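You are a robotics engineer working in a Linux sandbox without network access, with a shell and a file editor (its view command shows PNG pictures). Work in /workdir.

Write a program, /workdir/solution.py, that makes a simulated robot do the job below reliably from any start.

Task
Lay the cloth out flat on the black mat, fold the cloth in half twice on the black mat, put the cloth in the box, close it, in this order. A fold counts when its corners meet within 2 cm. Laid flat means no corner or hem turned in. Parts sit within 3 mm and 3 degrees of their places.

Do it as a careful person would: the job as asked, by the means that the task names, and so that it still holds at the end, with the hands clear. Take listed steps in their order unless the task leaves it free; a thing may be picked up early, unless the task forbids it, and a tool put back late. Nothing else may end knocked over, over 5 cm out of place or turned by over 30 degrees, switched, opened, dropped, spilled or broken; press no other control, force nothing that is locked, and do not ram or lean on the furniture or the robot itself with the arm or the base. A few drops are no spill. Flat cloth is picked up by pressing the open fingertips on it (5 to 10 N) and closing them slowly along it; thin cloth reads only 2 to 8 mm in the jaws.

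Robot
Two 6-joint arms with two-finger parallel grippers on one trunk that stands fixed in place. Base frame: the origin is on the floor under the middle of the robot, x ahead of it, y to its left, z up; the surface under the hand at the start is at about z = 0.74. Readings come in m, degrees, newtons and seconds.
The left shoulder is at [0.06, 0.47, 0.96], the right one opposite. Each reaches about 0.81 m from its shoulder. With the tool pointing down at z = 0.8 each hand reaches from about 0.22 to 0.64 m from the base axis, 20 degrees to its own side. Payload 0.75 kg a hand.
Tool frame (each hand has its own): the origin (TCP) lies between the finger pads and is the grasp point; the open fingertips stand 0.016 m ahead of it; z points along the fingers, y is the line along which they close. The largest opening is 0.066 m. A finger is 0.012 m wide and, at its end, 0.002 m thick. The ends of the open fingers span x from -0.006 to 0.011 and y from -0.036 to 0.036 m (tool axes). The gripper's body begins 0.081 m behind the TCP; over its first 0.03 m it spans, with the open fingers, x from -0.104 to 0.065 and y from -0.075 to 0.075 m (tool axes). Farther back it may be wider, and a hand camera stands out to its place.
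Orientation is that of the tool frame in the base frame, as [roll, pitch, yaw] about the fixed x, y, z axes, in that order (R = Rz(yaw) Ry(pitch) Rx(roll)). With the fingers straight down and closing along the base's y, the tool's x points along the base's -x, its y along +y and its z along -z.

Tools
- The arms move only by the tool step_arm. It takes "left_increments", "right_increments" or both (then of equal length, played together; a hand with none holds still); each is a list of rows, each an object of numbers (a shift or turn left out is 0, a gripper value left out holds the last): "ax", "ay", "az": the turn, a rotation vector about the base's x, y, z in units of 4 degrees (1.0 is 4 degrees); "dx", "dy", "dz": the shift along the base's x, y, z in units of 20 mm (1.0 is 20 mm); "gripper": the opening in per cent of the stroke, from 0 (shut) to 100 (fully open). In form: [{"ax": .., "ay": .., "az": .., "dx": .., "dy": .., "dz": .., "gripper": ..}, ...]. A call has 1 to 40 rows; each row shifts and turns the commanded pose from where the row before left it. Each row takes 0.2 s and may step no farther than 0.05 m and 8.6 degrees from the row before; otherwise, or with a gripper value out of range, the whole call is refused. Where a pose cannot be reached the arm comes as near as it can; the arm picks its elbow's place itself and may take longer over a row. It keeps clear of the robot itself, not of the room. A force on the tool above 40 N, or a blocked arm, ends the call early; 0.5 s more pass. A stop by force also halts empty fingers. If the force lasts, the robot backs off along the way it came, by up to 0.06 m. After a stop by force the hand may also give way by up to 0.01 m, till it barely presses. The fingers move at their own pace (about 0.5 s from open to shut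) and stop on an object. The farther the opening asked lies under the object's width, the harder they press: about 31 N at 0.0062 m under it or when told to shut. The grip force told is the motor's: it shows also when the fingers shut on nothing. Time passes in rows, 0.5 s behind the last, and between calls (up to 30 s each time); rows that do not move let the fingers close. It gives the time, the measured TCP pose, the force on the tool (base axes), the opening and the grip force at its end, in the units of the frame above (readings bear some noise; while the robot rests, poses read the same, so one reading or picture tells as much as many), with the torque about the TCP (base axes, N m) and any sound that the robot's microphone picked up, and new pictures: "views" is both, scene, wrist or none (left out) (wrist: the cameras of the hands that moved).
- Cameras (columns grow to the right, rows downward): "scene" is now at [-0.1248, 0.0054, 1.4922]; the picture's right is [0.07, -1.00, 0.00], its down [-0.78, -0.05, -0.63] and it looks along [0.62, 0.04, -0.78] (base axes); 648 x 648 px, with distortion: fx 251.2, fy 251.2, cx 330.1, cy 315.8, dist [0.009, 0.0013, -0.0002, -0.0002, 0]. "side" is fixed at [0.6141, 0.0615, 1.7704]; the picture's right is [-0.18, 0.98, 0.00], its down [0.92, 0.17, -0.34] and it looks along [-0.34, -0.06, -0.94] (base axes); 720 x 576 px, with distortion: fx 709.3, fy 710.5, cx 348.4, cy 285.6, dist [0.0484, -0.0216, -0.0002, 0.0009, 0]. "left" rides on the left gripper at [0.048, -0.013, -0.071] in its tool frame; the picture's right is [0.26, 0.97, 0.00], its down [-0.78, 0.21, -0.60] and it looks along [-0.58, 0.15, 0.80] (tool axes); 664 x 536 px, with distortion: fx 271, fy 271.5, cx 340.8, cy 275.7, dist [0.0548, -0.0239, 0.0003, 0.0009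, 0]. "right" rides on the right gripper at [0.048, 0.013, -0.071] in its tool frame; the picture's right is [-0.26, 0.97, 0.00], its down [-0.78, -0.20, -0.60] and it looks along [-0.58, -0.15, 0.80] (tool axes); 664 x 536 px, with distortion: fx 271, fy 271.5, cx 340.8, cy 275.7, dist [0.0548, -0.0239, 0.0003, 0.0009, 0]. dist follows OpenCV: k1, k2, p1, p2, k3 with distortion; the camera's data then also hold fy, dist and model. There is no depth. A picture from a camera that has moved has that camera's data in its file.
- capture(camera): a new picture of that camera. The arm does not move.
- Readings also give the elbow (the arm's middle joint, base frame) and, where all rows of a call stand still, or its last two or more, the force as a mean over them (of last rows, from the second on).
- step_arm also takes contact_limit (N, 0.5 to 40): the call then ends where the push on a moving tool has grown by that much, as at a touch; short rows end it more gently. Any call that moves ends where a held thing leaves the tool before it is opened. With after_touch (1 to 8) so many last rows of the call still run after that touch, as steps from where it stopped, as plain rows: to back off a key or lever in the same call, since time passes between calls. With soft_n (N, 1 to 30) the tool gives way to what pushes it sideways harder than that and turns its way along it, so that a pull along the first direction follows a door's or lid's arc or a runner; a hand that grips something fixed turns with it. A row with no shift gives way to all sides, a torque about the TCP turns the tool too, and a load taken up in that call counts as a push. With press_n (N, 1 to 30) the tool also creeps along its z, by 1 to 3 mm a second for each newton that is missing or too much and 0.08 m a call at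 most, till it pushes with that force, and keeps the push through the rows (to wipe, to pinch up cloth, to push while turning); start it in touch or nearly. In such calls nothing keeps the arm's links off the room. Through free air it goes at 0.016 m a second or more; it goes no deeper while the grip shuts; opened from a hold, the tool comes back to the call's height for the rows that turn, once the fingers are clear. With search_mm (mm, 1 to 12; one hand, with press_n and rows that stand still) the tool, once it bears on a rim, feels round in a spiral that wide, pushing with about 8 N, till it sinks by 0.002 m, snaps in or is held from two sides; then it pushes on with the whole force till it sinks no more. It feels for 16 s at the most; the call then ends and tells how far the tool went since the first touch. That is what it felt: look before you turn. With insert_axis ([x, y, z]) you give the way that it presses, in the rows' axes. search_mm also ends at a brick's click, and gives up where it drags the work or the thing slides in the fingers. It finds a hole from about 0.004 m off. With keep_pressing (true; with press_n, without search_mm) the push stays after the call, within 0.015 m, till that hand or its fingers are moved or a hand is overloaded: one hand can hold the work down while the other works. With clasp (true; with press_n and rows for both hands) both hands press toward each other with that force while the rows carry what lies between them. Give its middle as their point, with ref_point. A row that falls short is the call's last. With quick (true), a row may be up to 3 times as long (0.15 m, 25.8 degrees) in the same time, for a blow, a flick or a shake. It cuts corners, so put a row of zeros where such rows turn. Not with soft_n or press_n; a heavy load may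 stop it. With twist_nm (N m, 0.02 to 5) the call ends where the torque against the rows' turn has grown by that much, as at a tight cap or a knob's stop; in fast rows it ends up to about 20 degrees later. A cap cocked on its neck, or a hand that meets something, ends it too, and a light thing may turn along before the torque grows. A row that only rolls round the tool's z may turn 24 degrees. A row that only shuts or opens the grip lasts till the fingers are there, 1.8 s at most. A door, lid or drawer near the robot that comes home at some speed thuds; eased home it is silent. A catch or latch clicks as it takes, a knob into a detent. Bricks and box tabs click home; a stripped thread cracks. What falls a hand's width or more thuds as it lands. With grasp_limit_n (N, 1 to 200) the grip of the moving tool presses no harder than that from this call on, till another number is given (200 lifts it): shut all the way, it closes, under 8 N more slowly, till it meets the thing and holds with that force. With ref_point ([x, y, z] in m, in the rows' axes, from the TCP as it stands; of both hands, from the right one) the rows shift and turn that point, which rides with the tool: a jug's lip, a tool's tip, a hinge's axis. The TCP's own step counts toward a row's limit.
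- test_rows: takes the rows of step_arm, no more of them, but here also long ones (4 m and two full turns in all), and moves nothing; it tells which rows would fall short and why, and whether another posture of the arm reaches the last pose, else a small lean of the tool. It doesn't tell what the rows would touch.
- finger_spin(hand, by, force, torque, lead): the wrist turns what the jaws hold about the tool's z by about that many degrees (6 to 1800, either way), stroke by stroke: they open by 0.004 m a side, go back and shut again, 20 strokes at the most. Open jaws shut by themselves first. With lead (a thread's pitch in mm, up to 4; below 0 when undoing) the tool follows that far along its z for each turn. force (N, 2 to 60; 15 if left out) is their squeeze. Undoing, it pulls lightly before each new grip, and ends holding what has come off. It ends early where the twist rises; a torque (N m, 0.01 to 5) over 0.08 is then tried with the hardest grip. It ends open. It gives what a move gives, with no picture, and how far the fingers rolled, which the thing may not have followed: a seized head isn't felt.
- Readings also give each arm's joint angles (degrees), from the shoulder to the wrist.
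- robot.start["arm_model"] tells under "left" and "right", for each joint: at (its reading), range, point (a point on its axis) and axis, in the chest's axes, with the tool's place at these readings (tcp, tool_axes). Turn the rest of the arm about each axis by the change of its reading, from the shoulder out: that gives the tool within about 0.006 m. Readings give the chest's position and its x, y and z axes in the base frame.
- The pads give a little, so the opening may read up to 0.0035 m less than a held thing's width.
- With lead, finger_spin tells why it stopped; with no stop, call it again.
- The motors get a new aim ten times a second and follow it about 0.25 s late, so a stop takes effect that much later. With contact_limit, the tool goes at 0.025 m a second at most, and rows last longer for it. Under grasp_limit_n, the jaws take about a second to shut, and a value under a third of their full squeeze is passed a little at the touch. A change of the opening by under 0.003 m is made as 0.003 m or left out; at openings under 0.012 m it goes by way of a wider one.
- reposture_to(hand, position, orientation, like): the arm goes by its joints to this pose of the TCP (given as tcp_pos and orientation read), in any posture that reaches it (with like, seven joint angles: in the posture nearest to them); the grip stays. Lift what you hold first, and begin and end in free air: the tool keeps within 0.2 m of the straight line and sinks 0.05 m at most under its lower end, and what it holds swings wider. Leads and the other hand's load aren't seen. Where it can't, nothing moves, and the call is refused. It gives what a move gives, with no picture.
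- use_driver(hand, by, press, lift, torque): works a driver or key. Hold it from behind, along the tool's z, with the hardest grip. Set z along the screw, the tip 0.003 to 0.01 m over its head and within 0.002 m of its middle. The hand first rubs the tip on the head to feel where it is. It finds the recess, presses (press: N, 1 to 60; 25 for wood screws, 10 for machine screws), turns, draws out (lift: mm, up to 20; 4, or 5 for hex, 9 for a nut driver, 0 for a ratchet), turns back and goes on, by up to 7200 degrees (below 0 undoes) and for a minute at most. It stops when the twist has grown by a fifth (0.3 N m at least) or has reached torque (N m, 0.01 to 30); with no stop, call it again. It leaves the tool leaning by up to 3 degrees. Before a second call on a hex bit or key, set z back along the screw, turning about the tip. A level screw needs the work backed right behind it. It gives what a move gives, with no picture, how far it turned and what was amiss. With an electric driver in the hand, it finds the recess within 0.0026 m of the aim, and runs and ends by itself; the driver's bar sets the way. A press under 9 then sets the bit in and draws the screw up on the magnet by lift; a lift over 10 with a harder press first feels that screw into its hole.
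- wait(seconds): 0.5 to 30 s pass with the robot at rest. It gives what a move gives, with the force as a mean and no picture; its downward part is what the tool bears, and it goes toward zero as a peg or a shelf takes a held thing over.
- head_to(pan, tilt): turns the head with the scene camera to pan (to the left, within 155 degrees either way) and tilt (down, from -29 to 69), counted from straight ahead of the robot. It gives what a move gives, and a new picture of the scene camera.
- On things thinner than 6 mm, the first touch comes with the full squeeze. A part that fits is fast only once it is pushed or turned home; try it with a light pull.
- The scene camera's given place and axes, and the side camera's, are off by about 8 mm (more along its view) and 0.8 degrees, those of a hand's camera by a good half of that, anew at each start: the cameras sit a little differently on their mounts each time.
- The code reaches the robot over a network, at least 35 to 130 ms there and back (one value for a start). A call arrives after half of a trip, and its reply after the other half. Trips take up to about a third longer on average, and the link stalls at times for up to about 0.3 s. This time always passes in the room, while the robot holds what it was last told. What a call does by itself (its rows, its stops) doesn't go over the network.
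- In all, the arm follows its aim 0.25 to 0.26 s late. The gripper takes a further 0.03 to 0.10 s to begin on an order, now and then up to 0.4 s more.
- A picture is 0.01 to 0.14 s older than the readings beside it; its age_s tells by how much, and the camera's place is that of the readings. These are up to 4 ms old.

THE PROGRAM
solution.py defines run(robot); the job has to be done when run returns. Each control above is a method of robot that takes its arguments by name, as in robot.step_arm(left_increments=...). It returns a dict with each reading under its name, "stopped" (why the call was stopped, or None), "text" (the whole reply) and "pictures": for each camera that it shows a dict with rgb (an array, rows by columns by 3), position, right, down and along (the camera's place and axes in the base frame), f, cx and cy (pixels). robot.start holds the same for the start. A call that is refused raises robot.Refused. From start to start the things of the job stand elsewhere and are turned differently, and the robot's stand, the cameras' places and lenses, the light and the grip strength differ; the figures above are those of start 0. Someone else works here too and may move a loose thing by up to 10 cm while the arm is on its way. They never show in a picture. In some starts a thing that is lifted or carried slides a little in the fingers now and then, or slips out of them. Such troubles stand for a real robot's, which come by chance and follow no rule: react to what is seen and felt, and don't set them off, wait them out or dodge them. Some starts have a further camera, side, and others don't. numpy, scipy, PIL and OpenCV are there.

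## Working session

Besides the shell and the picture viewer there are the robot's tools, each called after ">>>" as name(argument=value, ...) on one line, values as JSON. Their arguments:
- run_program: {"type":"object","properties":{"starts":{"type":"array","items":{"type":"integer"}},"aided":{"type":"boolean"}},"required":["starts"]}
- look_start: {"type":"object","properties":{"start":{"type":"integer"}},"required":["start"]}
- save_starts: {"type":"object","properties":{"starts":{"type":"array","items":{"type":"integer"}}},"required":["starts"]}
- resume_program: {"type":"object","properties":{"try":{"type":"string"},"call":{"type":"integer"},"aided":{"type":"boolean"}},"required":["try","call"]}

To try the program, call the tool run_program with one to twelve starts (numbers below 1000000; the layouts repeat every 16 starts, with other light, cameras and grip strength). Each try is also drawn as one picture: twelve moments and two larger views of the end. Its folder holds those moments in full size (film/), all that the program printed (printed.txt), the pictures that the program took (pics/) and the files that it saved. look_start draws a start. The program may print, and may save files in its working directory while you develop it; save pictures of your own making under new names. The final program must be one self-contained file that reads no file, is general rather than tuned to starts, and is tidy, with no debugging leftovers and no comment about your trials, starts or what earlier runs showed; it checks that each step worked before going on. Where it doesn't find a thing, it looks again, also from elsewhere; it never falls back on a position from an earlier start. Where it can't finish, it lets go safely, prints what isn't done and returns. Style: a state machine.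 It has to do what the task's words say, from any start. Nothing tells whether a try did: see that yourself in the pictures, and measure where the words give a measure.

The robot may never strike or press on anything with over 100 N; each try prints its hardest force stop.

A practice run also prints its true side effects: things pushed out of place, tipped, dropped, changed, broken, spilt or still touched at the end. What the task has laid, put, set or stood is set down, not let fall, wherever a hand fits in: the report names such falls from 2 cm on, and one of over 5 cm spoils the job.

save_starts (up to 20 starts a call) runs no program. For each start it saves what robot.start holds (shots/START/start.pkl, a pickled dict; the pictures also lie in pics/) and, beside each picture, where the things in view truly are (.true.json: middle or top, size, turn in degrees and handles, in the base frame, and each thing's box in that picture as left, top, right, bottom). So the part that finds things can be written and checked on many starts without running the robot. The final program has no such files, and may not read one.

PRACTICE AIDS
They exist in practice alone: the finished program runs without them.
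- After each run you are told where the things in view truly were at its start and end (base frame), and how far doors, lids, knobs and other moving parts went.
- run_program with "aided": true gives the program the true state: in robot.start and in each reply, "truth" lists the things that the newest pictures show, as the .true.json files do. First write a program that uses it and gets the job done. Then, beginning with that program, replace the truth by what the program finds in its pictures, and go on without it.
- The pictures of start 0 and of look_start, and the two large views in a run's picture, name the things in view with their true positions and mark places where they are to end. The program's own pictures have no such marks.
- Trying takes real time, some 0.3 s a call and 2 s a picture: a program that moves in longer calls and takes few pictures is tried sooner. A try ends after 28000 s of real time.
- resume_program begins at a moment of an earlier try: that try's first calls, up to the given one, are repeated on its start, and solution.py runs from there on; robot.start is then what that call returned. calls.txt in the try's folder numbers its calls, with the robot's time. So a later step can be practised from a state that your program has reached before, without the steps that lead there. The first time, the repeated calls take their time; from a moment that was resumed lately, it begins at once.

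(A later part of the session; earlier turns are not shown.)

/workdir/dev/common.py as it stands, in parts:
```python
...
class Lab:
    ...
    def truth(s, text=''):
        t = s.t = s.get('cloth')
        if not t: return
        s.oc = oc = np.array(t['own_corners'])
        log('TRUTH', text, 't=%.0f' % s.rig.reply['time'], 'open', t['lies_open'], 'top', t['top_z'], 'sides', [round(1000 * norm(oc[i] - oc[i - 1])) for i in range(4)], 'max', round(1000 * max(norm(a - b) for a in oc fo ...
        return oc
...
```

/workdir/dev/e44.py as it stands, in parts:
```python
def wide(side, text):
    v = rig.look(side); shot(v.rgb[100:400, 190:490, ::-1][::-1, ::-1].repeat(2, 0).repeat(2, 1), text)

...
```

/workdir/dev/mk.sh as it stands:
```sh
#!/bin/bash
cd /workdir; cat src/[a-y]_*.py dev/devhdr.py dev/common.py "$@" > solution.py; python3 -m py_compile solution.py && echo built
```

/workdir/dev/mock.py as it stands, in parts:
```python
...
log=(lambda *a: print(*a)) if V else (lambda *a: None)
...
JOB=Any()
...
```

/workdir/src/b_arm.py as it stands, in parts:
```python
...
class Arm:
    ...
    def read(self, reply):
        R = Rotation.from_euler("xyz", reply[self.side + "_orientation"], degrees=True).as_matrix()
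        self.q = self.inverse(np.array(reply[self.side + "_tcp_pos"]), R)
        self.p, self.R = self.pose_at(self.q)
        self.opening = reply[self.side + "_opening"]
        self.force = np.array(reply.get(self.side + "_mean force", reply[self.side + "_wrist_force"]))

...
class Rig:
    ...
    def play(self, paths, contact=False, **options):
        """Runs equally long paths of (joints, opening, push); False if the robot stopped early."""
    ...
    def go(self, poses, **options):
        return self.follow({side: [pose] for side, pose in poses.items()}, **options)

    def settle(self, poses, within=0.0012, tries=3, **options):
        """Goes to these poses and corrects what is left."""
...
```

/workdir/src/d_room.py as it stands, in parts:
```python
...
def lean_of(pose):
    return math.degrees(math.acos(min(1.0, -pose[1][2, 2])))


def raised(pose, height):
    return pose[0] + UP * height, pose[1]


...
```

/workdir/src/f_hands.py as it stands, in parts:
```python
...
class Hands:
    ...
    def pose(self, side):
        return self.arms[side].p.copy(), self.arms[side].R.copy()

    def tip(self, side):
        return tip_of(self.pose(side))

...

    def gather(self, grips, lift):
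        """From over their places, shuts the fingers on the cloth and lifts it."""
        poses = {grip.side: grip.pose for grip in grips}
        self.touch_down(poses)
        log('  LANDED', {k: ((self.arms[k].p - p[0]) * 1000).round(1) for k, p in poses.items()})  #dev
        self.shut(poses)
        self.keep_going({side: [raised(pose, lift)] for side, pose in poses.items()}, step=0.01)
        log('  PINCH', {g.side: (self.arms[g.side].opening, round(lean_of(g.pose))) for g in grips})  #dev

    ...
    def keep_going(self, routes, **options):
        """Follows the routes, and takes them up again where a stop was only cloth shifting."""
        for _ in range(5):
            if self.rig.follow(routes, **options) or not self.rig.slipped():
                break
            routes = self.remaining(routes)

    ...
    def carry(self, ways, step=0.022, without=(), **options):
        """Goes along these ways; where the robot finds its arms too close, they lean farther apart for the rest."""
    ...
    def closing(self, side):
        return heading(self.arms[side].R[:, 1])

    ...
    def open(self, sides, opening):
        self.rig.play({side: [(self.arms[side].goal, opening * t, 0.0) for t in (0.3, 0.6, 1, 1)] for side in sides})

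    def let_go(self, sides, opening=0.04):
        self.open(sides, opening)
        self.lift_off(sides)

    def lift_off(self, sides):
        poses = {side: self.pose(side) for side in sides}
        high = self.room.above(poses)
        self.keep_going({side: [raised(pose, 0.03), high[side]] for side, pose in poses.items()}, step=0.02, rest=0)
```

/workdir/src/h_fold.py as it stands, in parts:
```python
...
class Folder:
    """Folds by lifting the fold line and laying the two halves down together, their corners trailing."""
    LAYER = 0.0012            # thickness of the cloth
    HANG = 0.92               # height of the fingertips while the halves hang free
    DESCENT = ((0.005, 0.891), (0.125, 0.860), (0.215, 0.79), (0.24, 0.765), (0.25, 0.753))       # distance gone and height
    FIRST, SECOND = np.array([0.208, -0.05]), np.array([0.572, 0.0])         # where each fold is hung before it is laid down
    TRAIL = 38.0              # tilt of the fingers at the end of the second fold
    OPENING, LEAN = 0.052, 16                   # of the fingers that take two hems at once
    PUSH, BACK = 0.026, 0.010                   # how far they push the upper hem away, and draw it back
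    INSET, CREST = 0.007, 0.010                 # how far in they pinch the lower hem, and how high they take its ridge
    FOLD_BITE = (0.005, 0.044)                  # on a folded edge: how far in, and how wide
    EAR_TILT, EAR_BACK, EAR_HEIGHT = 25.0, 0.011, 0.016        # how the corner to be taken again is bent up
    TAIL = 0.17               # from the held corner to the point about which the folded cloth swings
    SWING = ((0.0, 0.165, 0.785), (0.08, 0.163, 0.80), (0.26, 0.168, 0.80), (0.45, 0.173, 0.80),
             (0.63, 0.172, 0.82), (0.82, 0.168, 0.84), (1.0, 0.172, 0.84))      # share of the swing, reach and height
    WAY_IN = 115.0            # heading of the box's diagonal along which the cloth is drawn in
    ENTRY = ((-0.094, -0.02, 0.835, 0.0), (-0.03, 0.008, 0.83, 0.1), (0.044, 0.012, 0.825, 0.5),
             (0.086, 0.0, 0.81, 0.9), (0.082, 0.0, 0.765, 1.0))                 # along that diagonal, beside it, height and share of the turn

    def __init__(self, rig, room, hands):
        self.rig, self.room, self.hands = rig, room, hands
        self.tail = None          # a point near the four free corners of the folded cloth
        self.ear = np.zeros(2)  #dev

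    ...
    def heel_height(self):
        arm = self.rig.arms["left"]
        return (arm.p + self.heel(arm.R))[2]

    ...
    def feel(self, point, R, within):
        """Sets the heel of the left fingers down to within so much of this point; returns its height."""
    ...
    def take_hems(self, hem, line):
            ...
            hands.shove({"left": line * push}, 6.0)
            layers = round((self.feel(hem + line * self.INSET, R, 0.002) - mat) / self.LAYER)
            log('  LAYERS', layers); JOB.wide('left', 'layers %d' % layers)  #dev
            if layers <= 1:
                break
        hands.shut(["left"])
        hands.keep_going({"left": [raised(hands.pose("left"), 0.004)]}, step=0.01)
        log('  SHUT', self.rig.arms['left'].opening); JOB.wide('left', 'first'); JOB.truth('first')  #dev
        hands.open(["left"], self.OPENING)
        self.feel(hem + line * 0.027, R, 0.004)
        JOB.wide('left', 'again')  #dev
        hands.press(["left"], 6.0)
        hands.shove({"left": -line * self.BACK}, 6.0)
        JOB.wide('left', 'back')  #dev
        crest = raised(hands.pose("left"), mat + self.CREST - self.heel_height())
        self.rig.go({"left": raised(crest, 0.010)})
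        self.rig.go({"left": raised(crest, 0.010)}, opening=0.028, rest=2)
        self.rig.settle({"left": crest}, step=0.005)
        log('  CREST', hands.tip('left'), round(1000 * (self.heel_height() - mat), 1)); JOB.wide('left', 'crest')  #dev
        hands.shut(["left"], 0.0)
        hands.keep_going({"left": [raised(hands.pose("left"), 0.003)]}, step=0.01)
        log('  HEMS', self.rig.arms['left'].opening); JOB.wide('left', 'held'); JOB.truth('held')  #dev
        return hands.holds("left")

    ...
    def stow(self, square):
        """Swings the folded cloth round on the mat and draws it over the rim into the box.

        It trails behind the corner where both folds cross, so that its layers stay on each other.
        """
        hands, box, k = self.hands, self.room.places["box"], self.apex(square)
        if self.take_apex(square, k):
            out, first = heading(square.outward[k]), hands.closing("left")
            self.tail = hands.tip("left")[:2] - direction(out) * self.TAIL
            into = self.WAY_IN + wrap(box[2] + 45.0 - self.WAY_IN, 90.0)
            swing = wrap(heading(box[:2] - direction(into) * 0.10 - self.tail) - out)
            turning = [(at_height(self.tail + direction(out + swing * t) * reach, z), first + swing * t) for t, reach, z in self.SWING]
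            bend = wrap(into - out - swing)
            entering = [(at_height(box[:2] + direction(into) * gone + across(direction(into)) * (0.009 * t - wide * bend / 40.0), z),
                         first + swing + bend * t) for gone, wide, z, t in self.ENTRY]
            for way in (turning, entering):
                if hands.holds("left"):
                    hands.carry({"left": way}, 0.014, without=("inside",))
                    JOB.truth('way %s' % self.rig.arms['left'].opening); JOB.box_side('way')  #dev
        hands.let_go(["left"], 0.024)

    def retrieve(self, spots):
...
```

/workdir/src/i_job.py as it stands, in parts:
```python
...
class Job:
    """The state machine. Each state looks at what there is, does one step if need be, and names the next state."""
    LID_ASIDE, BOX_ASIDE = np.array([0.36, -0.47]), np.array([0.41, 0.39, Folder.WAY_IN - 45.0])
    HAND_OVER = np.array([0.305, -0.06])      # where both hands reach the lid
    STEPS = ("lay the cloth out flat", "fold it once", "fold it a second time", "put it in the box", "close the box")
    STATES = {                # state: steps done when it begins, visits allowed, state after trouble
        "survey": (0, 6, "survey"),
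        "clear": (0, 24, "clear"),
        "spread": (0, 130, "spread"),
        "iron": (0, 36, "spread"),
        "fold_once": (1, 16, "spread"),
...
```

View /workdir/view/m.png

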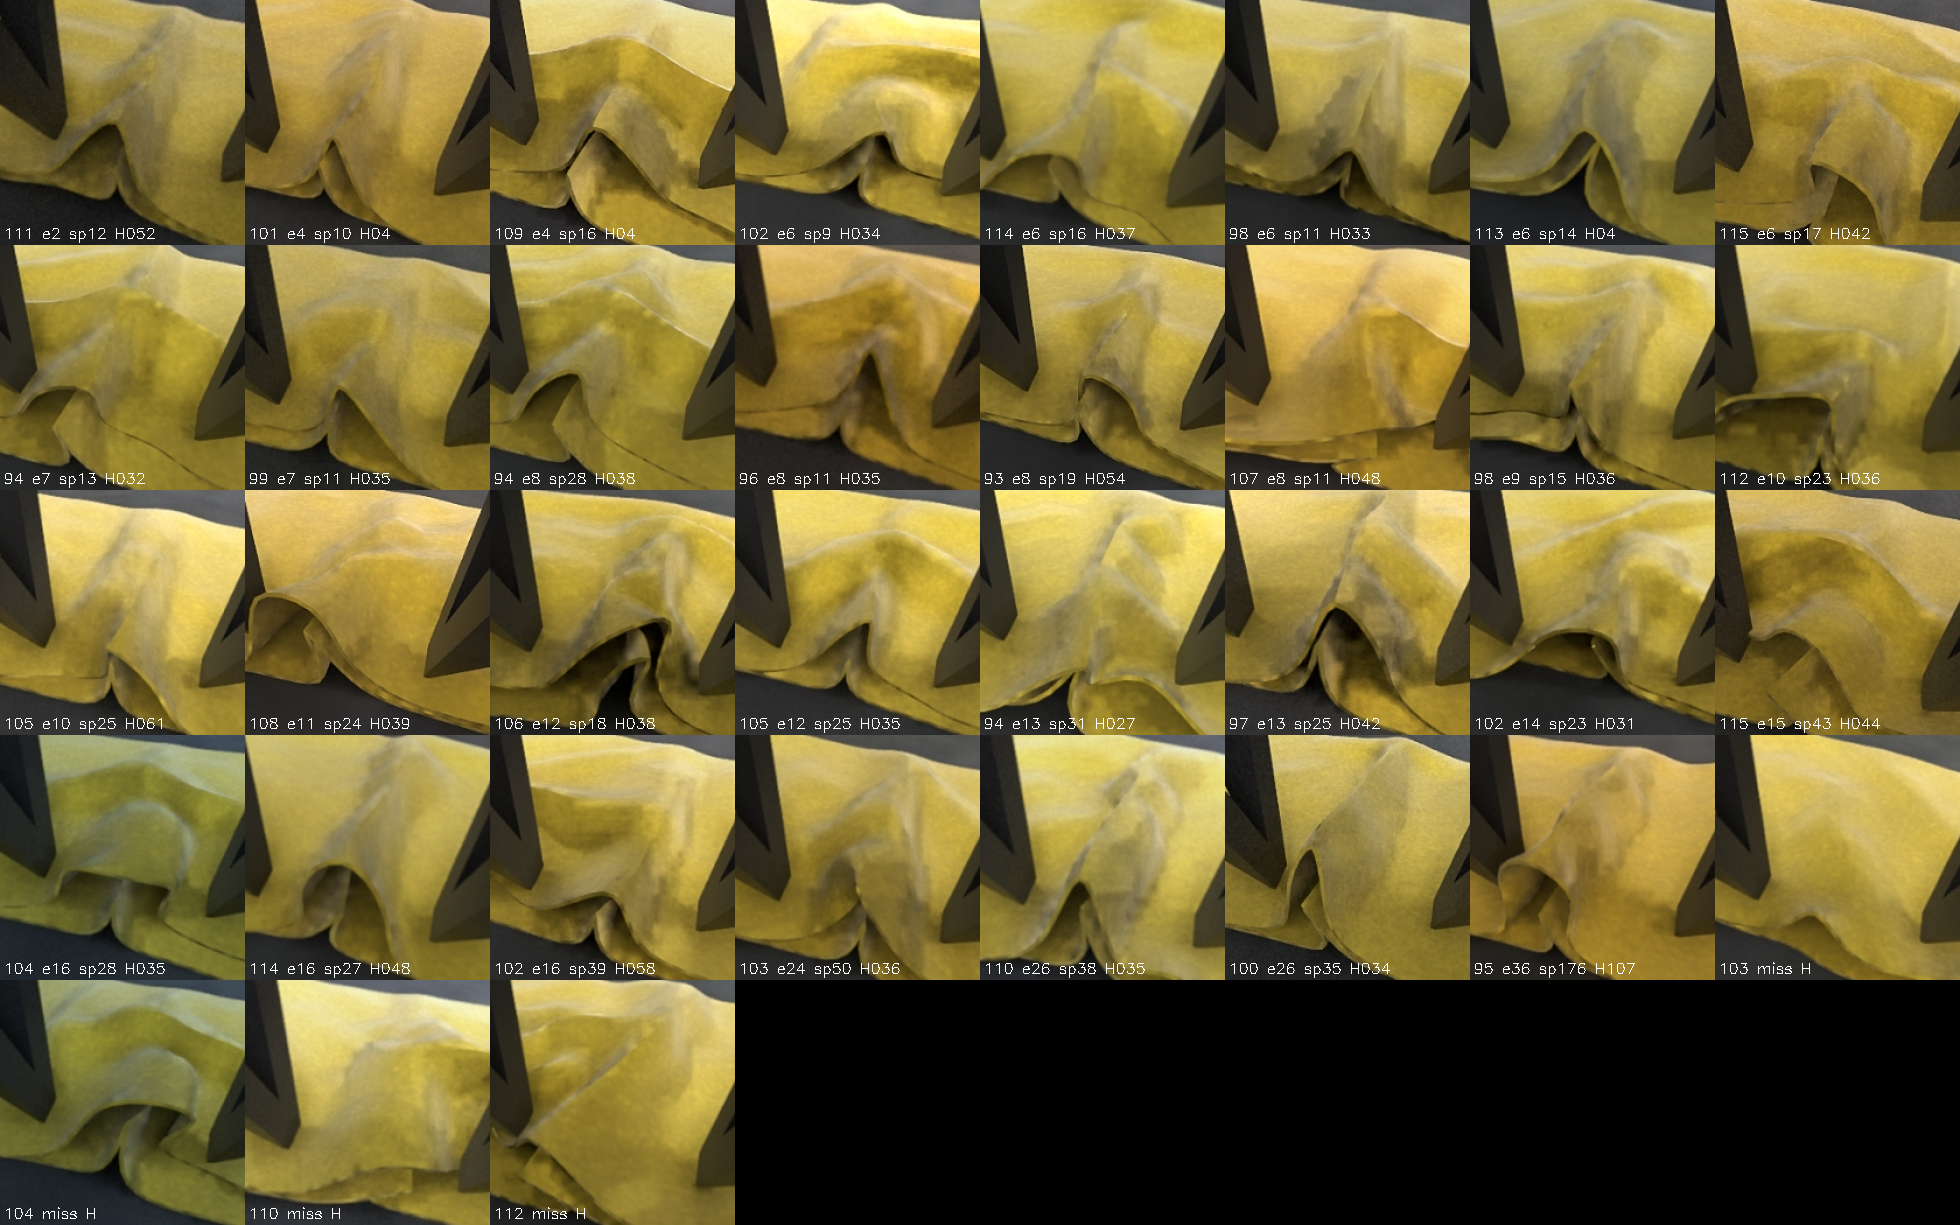

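```bash
cd /workdir; sed -n 150,353p src/b_arm.py; grep -n -B3 -A3 "CREST" runs/096_start104/log.txt | cut -c1-200 | head -20; grep -n "settle<take_hems" runs/096_start104/trace.txt | cut -c1-200
```

```text
def camera_axes(picture):
    u, _, v = np.linalg.svd(np.array([picture["right"], picture["down"], picture["along"]], float).T)
    return u @ v


class View:
    """A picture with the pose of its camera."""

    def __init__(self, name, picture, q=None, opening=None):
        self.name, self.q, self.opening = name, q, opening
        self.rgb = np.asarray(picture["rgb"])
        self.given_pose = np.array(picture["position"], float), camera_axes(picture)
        self.C, self.R = self.given_pose
        self.f = picture["f"]
        self.K = np.array([[self.f, 0, picture["cx"]], [0, picture.get("fy", self.f), picture["cy"]], [0, 0, 1.0]])
        self.dist = np.array(picture.get("dist", np.zeros(5)), float)
        self.free = np.ones(self.rgb.shape[:2], bool)       # pixels that no finger covers

    def project(self, points):
        c = (np.asarray(points, float).reshape(-1, 3) - self.C) @ self.R
        x = c[:, :2] / np.maximum(c[:, 2:], 1e-3)
        r2 = np.minimum((x * x).sum(1, keepdims=True), 2.6)
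        k1, k2, p1, p2, k3 = self.dist
        xy = x[:, :1] * x[:, 1:]
        tangential = np.hstack([2 * p1 * xy + p2 * (r2 + 2 * x[:, :1] ** 2), 2 * p2 * xy + p1 * (r2 + 2 * x[:, 1:] ** 2)])
        x = x * (1 + r2 * (k1 + r2 * (k2 + r2 * k3))) + np.where(r2 < 2.6, tangential, 0.0)
        return x * [self.K[0, 0], self.K[1, 1]] + self.K[:2, 2]

    def normalised(self, pixels):
        return cv2.undistortPoints(np.asarray(pixels, float).reshape(-1, 1, 2), self.K, self.dist).reshape(-1, 2)

    def rays(self, pixels):
        x = self.normalised(pixels)
        return np.c_[x, np.ones(len(x))] @ self.R.T

    def on_plane(self, pixels, z):
        d = self.rays(pixels)
        return self.C + d * (z - self.C[2]) / np.minimum(d[:, 2:], -1e-3)

    def region(self, points):
        """Mask of the convex hull of these points in space."""
        mask = np.zeros(self.rgb.shape[:2], np.uint8)
        hull = cv2.convexHull(np.clip(self.project(points), -4000, 4000).astype(np.int32))
        return cv2.fillConvexPoly(mask, hull, 1) > 0


def finger_points(opening, side):
    """Points in the tool frame whose hull holds one finger (side is 1 or -1)."""
    levels = ((0.017, -0.005, 0.008, 0.004), (-0.032, -0.015, 0.018, 0.037), (-0.06, -0.025, 0.014, 0.038))
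    return np.array([[x, side * (opening / 2 + y), z] for z, x0, x1, wide in levels
                     for x in (x0, x1) for y in (-0.003, wide)])


# ---------------------------------------------------------------- the robot

class Rig:
    """Moves the arms in true base coordinates and takes calibrated pictures."""

    def __init__(self, robot):
        self.robot = robot
        self.arms = {side: Arm(side, robot.start) for side in SIDES}
        self.scene_error = np.zeros(6)
        self.reply = robot.start
        self.stopped = ""

    def take(self, reply):
        self.reply = reply
        for arm in self.arms.values():
            arm.read(reply)

    def spaces(self, lefts, rights):
        """Distance between the two arms for every pair of these poses."""
        a = np.array([self.arms["left"].balls(pose) for pose in lefts])[:, None, :, None]
        b = np.array([self.arms["right"].balls(pose) for pose in rights])[None, :, None, :]
        return (np.linalg.norm(a[..., :3] - b[..., :3], axis=-1) - a[..., 3] - b[..., 3]).min((2, 3))

    def space_along(self, paths):
        """The least distance between the arms on these paths."""
        length = len(next(iter(paths.values())))
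        poses = [[arm.pose_at(paths[side][k][0] if side in paths else arm.q) for k in range(length)] for side, arm in self.arms.items()]
        return min(self.spaces([left], [right])[0, 0] for left, right in zip(*poses))

    def play(self, paths, contact=False, **options):
        """Runs equally long paths of (joints, opening, push); False if the robot stopped early."""
        if self.space_along(paths) < min(0.0, self.space_along({"left": [(self.arms["left"].q,)]}) - 0.002):
            raise Trouble("the arms would meet")
        for first in range(0, len(next(iter(paths.values()))), 40):
            rows = {side + "_increments": self.arms[side].rows(path[first:first + 40]) for side, path in paths.items()}
            self.take(self.robot.step_arm(**rows, **options))
            short = [str(text) for key, text in self.reply.items() if "out of reach" in key]
            self.stopped = self.reply["stopped"] or " ".join(short)
            trace_call(self, rows)  #dev
            if self.stopped:
                log('   STOP t=%.0f' % self.reply['time'], self.stopped[:150])  #dev
                break
        for side in SIDES if self.stopped else () if contact else paths:
            self.arms[side].rebase()
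        if short and not contact:
            raise Trouble("an arm fell short of its way")
        return not self.stopped

    def slipped(self):
        """Whether the last move was stopped only because something moved in the jaws."""
        return "left the tool" in self.stopped

    def follow(self, routes, opening=None, step=0.025, twist=6.0, rest=1, **options):
        """Straight lines through the poses (p, R) of each hand's route, the hands in step."""
        starts = {side: self.arms[side].pose_at(self.arms[side].goal) for side in routes}
        paths = {side: [] for side in routes}
        for leg in range(len(next(iter(routes.values())))):
            moves = {side: (route[leg][0] - starts[side][0], turn_vector(route[leg][1] @ starts[side][1].T))
                     for side, route in routes.items()}
            count = max(1, math.ceil(max(max(norm(d) / step, norm(w) / twist) for d, w in moves.values())))
            for side, (d, w) in moves.items():
                p, R = starts[side]
                paths[side] += [(self.arms[side].joints_for(p + d * t, turn(w * t) @ R), opening, 0.0)
                                for t in np.arange(1, count + 1) / count]
                starts[side] = routes[side][leg]
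        return self.play({side: path + path[-1:] * rest for side, path in paths.items()}, **options)

    def go(self, poses, **options):
        return self.follow({side: [pose] for side, pose in poses.items()}, **options)

    def settle(self, poses, within=0.0012, tries=3, **options):
        """Goes to these poses and corrects what is left."""
        for _ in range(tries):
            if not self.go(poses, **options):
                return False
            if all(norm(self.arms[side].p - p) < within for side, (p, _) in poses.items()):
                break
        return True

    def swing_paths(self, poses, opening, rest):
        goals = {side: self.arms[side].joints_for(*pose) for side, pose in poses.items()}
        count = 1
        for side, q in goals.items():
            arm = self.arms[side]
            way = [arm.forward(arm.goal + (q - arm.goal) * t) for t in np.linspace(0, 1, 9)]
            for (p0, R0), (p1, R1) in zip(way, way[1:]):
                count = max(count, math.ceil(8 * max(norm(p1 - p0) / 0.04, norm(turn_vector(R1 @ R0.T)) / 7.8)))
        steps = np.r_[np.arange(1, count + 1) / count, np.ones(rest)]
        openings = opening if isinstance(opening, dict) else dict.fromkeys(goals, opening)
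        return {side: [(self.arms[side].goal + (q - self.arms[side].goal) * t, openings[side], 0.0) for t in steps] for side, q in goals.items()}

    def swing(self, poses, opening=None, rest=1):
        """Moves through free air by the joints; two arms that would come close go one after the other."""
        turns = [poses] + [{side: pose} for side, pose in poses.items() if len(poses) > 1]
        paths = [self.swing_paths(part, opening, rest) for part in turns]
        spaces = [min(0.02, self.space_along(path)) for path in paths]
        first = int(np.argmax(spaces))
        self.play(paths[first])
        others = {side: pose for side, pose in poses.items() if side not in turns[first]}
        if others:
            self.play(self.swing_paths(others, opening, rest))

    def parked(self, side):
        arm = self.arms[side]
        return arm.shoulder + [0.25, -0.05 * SIGN[side], 0.06], hand_axes(90.0 - 11.0 * SIGN[side])

    def park(self, sides=SIDES, opening=None):
        """Takes these hands out of the way and out of the head's view."""
        away = {side: self.parked(side) for side in sides if norm(self.arms[side].p - self.parked(side)[0]) > 0.03}
        if away:
            self.swing(away, opening)

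    def unlock(self, side):
        """Parks an arm that is stuck at a limit, in whatever way the robot finds."""
        p, R = self.parked(side)
        self.take(self.robot.reposture_to(hand=side, position=p.tolist(), orientation=Rotation.from_matrix(R).as_euler("xyz", degrees=True).tolist()))
        self.arms[side].rebase()

    def look(self, name):
        picture = self.robot.capture(camera=name)["pictures"][name]
        arm = self.arms.get(name)
        return self.place_view(View(name, picture, arm.q.copy(), arm.opening) if arm else View(name, picture))

    def pose_of(self, view):
        if view.name in self.arms:
            return self.arms[view.name].camera_pose(view.q)
        return view.given_pose[0] + self.scene_error[:3] / 1000, turn(self.scene_error[3:]) @ view.given_pose[1]

    def place_view(self, view):
        """Gives the view its calibrated pose and masks the fingers in it."""
        view.C, view.R = self.pose_of(view)
        if view.name in self.arms:
            arm = self.arms[view.name]
            p, R = arm.pose_at(view.q)
            covered = np.zeros_like(view.free)
            for finger in (1, -1):
                covered |= view.region(p + finger_points(view.opening, finger) @ R.T)
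            view.free = ~ndimage.binary_dilation(np.maximum.accumulate(covered, axis=0), iterations=5)
        return view

    def viewpoint(self, side, target, distance, lean, roll, row=115):
        """Tool pose from which the hand's camera sees the target above the fingers."""
        arm = self.arms[side]
        ray = arm.mount[1] @ unit([0.0, (row - arm.lens["cy"]) / arm.lens["f"], 1.0])
        p = np.asarray(target, float)
        for _ in range(4):
            R = rot_z(heading(p - arm.shoulder)) @ rot_y(180.0 - lean) @ rot_z(roll)
            p = target - R @ (ray * distance + arm.mount[0])
        return p, R

133-  SHUT 0.0022
134-TRUTH first t=726 open 0.48 top 0.769 sides [10, 261, 7, 272] max 272 [[0.313, 0.079, 0.749], [0.314, -0.182, 0.746], [0.311, -0.188, 0.748], [0.311, 0.084, 0.741]]
135-  FEEL [ 0.1 -2.3] 4.7 [ 4.6 -6.6 10.2] roll -0.43
136:  CREST [ 0.3364 -0.0522  0.7596] 15.1
137-  HEMS 0.0
138-TRUTH held t=746 open 0.48 top 0.763 sides [9, 262, 6, 272] max 272 [[0.312, 0.08, 0.749], [0.311, -0.182, 0.747], [0.311, -0.188, 0.749], [0.311, 0.084, 0.741]]
139-== check_packet 1 t=750
--
201-  SHUT 0.0022
202-TRUTH first t=1022 open 0.48 top 0.769 sides [19, 263, 11, 281] max 281 [[0.316, 0.08, 0.758], [0.311, -0.183, 0.743], [0.31, -0.194, 0.741], [0.313, 0.087, 0.741]]
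203-  FEEL [ 0.8 -1.7] 4.68 [ 0.7  2.3 10.5] roll -0.20
204:  CREST [ 0.3351 -0.0509  0.7545] 10.3
205-  HEMS 0.0035
206-TRUTH held t=1047 open 0.47 top 0.768 sides [20, 255, 20, 281] max 281 [[0.313, 0.079, 0.759], [0.306, -0.175, 0.744], [0.31, -0.194, 0.741], [0.313, 0.087, 0.741]]
207-TRUTH leaned 36 6 t=1053 open 0.47 top 0.773 sides [19, 253, 19, 280] max 280 [[0.312, 0.078, 0.758], [0.306, -0.175, 0.744], [0.309, -0.194, 0.741], [0.313, 0.086, 0.741]]
368:741.1 3 follow<go<settle<take_hems<twice<fold_twice l [ 0.335 -0.046  0.752] o0.0280 f[-3.  6.  2.] 
369:742.1 2 follow<go<settle<take_hems<twice<fold_twice l [ 0.335 -0.051  0.755] o0.0280 f[-1.  2. -4.] 
370:743.1 2 follow<go<settle<take_hems<twice<fold_twice l [ 0.336 -0.052  0.76 ] o0.0280 f[ 3. -8. -2.] 
521:1037.9 4 follow<go<settle<take_hems<twice<fold_twice l [ 0.336 -0.053  0.756] o0.0278 f[ 1. -3.  2.] 
522:1038.9 2 follow<go<settle<take_hems<twice<fold_twice l [ 0.335 -0.051  0.755] o0.0278 f[-2.  4.  1.] 
```

```bash
cd /workdir; cp -r src old/src_v14; python3 - <<'P'
import re
p='src/h_fold.py'; s=open(p).read()
s=s.replace('''    INSET, CREST =''','''    ARCH = (0.052, 0.064)                       # their opening on the upper hem's arch, before and after they pull it lower
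    INSET, CREST =''')
s=s.replace('''        hands.open(["left"], self.OPENING)
        self.feel(hem + line * 0.027, R, 0.004)''','''        hands.open(["left"], self.ARCH[0])
        self.feel(hem + line * 0.027, R, 0.004)''')
s=s.replace('''        JOB.wide('left', 'back')  #dev
''','''        JOB.wide('left', 'back')  #dev
        hands.part("left", self.ARCH[1], 6.0)
        JOB.wide('left', 'shed'); JOB.truth('shed')  #dev
''')
s=s.replace('''        self.rig.settle({"left": crest}, step=0.005)
''','''        self.rig.settle({"left": crest}, step=0.005, tries=2)
        for depth in (0.002, 0.004, 0.006):
            if self.heel_height() > mat + self.CREST + 0.001:
                self.rig.go({"left": raised(crest, -depth)}, contact=True)
''')
s=s.replace("WAY_IN = 115.0 ","WAY_IN = 90.0  ")
s=s.replace('''        hands.let_go(["left"], 0.024)
''','''        hands.open(["left"], 0.026)
        p, R = hands.pose("left")
        hands.keep_going({"left": [(p - R[:, 2] * 0.03, R)]}, step=0.01, rest=0)
        hands.lift_off(["left"])
''')
open(p,'w').write(s)
p='src/f_hands.py'; s=open(p).read()
s=s.replace('''    def gather(self, grips, lift):''','''    def part(self, side, opening, force):
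        """Opens the pressed fingers wider, which spreads the layer that they rest on."""
        arm = self.arms[side]
        self.rig.play({side: [(arm.goal, step, force) for step in ((arm.opening + opening) / 2, opening, opening)]}, contact=True)

    def gather(self, grips, lift):''')
open(p,'w').write(s)
p='src/i_job.py'; s=open(p).read()
s=s.replace("np.array([0.41, 0.39, Folder.WAY_IN - 45.0])","np.array([0.425, 0.395, Folder.WAY_IN - 45.0])")
open(p,'w').write(s)
P
cat > dev/e59.py <<'P'
import os, random, traceback
def variant(n):
    for i in range(1000):
        try:
            os.mkdir('/tmp/var_%s_%d' % (TAG, i)); log('VARIANT', i, i % n); return i % n
        except FileExistsError: pass
        except Exception as e:
            log('VARIANT random', e); return random.randrange(n)
TAG = 'e59'
def run(robot):
    global JOB
    job = Job(robot); JOB = Lab(job.rig, job.room); JOB.limit = 640
    if variant(2): Folder.ARCH = (0.046, 0.065)
    Job.CHECKS.update({'unevenness': (1.7, 0, 0.2), 'first fold, mm': (22.0, 0, 0.3), 'second fold, mm': (70.0, 0, 0.1)})
    def stop(*a): raise SystemExit
    job.return_box = stop; job.folder.retrieve = stop; job.folder.layers_at = lambda *a: 4.0
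    twice = job.folder.twice
    def once_only(*a):
        JOB.limit = 0; job.check_strip = stop; twice(*a)
    job.folder.twice = once_only
    try: job.run()
    except SystemExit: log('TIME')
    except Exception: log(traceback.format_exc())
    log('END t=%.0f' % job.rig.reply['time'], {k: v for k, v in job.visits.items() if v})
P
time python3 dev/mock.py "range(0,16,1)" 2>&1 | tail -60
```

```text
  509 s  first fold, mm: 0, good
  646 s  second fold, mm: 0, good
  678 s  layers short of the corner: 1.5, good
   margin left stow -11.018208261898423
  709 s  fold in the box, mm: 0, good
  803 s  The cloth lies folded in the box, and the box is closed.
   t=803 box off 0 3 {'clear': 3, 'spread': 7, 'iron': 3, 'fold_once': 2, 'check_strip': 2, 'fold_twice': 2, 'check_packet': 2, 'stow': 2, 'check_stowed': 3, 'return_box': 2, 'fetch_lid': 3, 'close': 2, 'check_closed': 3}
start 13
  125 s  unevenness: 1.81, to be done again
  201 s  unevenness: 0.153, good
  232 s  first fold, mm: 0, good
  370 s  second fold, mm: 0, good
  401 s  layers short of the corner: 4, to be done again
  440 s  unevenness: 0.167, good
  471 s  first fold, mm: 0, good
  608 s  second fold, mm: 0, good
  639 s  layers short of the corner: 1.5, good
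   margin left stow -11.041449439652013
  728 s  unevenness: 0.161, good
  759 s  first fold, mm: 0, good
  896 s  second fold, mm: 0, good
  927 s  layers short of the corner: 1.5, good
   margin left stow -11.055517892062909
  959 s  fold in the box, mm: 0, good
 1054 s  The cloth lies folded in the box, and the box is closed.
   t=1054 box off 0 3 {'clear': 4, 'spread': 9, 'iron': 4, 'fold_once': 3, 'check_strip': 3, 'fold_twice': 3, 'check_packet': 3, 'stow': 2, 'check_stowed': 3, 'return_box': 2, 'fetch_lid': 3, 'close': 2, 'check_closed': 3}
start 14
  117 s  unevenness: 1.82, to be done again
  191 s  unevenness: 0.159, good
  222 s  first fold, mm: 0, good
  359 s  second fold, mm: 0, good
  391 s  layers short of the corner: 1.5, good
   margin left stow -4.930589268944175
  479 s  unevenness: 0.152, good
  510 s  first fold, mm: 0, good
  647 s  second fold, mm: 0, good
  677 s  layers short of the corner: 4, to be done again
  717 s  unevenness: 0.16, good
  748 s  first fold, mm: 0, good
  885 s  second fold, mm: 0, good
  916 s  layers short of the corner: 1.5, good
   margin left stow -4.930589869954929
  948 s  fold in the box, mm: 0, good
 1046 s  The cloth lies folded in the box, and the box is closed.
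   t=1046 box off 0 -3 {'clear': 3, 'spread': 9, 'iron': 4, 'fold_once': 3, 'check_strip': 3, 'fold_twice': 3, 'check_packet': 3, 'stow': 2, 'check_stowed': 3, 'return_box': 2, 'fetch_lid': 3, 'close': 2, 'check_closed': 3}
start 15
  112 s  unevenness: 1.8, to be done again
  188 s  unevenness: 0.154, good
  219 s  first fold, mm: 0, good
  357 s  second fold, mm: 0, good
  389 s  layers short of the corner: 1.5, good
   margin left stow -11.100707709261826
  477 s  unevenness: 0.143, good
  508 s  first fold, mm: 0, good
  646 s  second fold, mm: 0, good
  676 s  layers short of the corner: 1.5, good
   margin left stow -11.025496483450468
  708 s  fold in the box, mm: 0, good
  804 s  The cloth lies folded in the box, and the box is closed.
   t=804 box off 0 3 {'clear': 3, 'spread': 7, 'iron': 3, 'fold_once': 2, 'check_strip': 2, 'fold_twice': 2, 'check_packet': 2, 'stow': 2, 'check_stowed': 3, 'return_box': 2, 'fetch_lid': 3, 'close': 2, 'check_closed': 3}
real	2m28.087s
user	2m23.581s
sys	0m0.940s
```

```bash
cd /workdir; python3 - <<'P'
p='src/h_fold.py'; s=open(p).read()
s=s.replace('''        p, R = hands.pose("left")
        hands.keep_going({"left": [(p - R[:, 2] * 0.03, R)]}, step=0.01, rest=0)
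''','''        hands.carry({"left": [(hands.tip("left") - self.rig.arms["left"].R[:, 2] * 0.03, hands.closing("left"))]}, 0.01, without=("inside",), rest=0)
        log('  OUT', round(lean_of(hands.pose('left'))), self.rig.arms['left'].R[:, 2].round(2))  #dev
''')
open(p,'w').write(s)
P
for n in 13 14 2 7; do (python3 dev/mock.py "[$n]" v 2>&1 | grep -E "margin|Trouble|OUT|t=|Error|Gave" | cut -c1-200 ) & done; wait; dev/mk.sh dev/e59.py
```

```text
  OUT 21 [ 0.26  0.24 -0.94]
  OUT 21 [ 0.26  0.24 -0.94]
   t=803 box off 0 -3 {'clear': 3, 'spread': 7, 'iron': 3, 'fold_once': 2, 'check_strip': 2, 'fold_twice': 2, 'check_packet': 2, 'stow': 2, 'check_stowed': 3, 'return_box': 2, 'fetch_lid': 3, 'close':
  OUT 22 [ 0.29  0.23 -0.93]
  OUT 22 [ 0.29  0.23 -0.93]
   t=803 box off 0 -0 {'clear': 3, 'spread': 7, 'iron': 3, 'fold_once': 2, 'check_strip': 2, 'fold_twice': 2, 'check_packet': 2, 'stow': 2, 'check_stowed': 3, 'return_box': 2, 'fetch_lid': 3, 'close':
  OUT 21 [ 0.26  0.24 -0.94]
  OUT 21 [ 0.26  0.24 -0.94]
   t=1047 box off 0 -3 {'clear': 3, 'spread': 9, 'iron': 4, 'fold_once': 3, 'check_strip': 3, 'fold_twice': 3, 'check_packet': 3, 'stow': 2, 'check_stowed': 3, 'return_box': 2, 'fetch_lid': 3, 'close'
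  OUT 25 [ 0.38  0.2  -0.9 ]
  OUT 25 [ 0.38  0.2  -0.9 ]
   t=1054 box off 0 3 {'clear': 4, 'spread': 9, 'iron': 4, 'fold_once': 3, 'check_strip': 3, 'fold_twice': 3, 'check_packet': 3, 'stow': 2, 'check_stowed': 3, 'return_box': 2, 'fetch_lid': 3, 'close':
built
```

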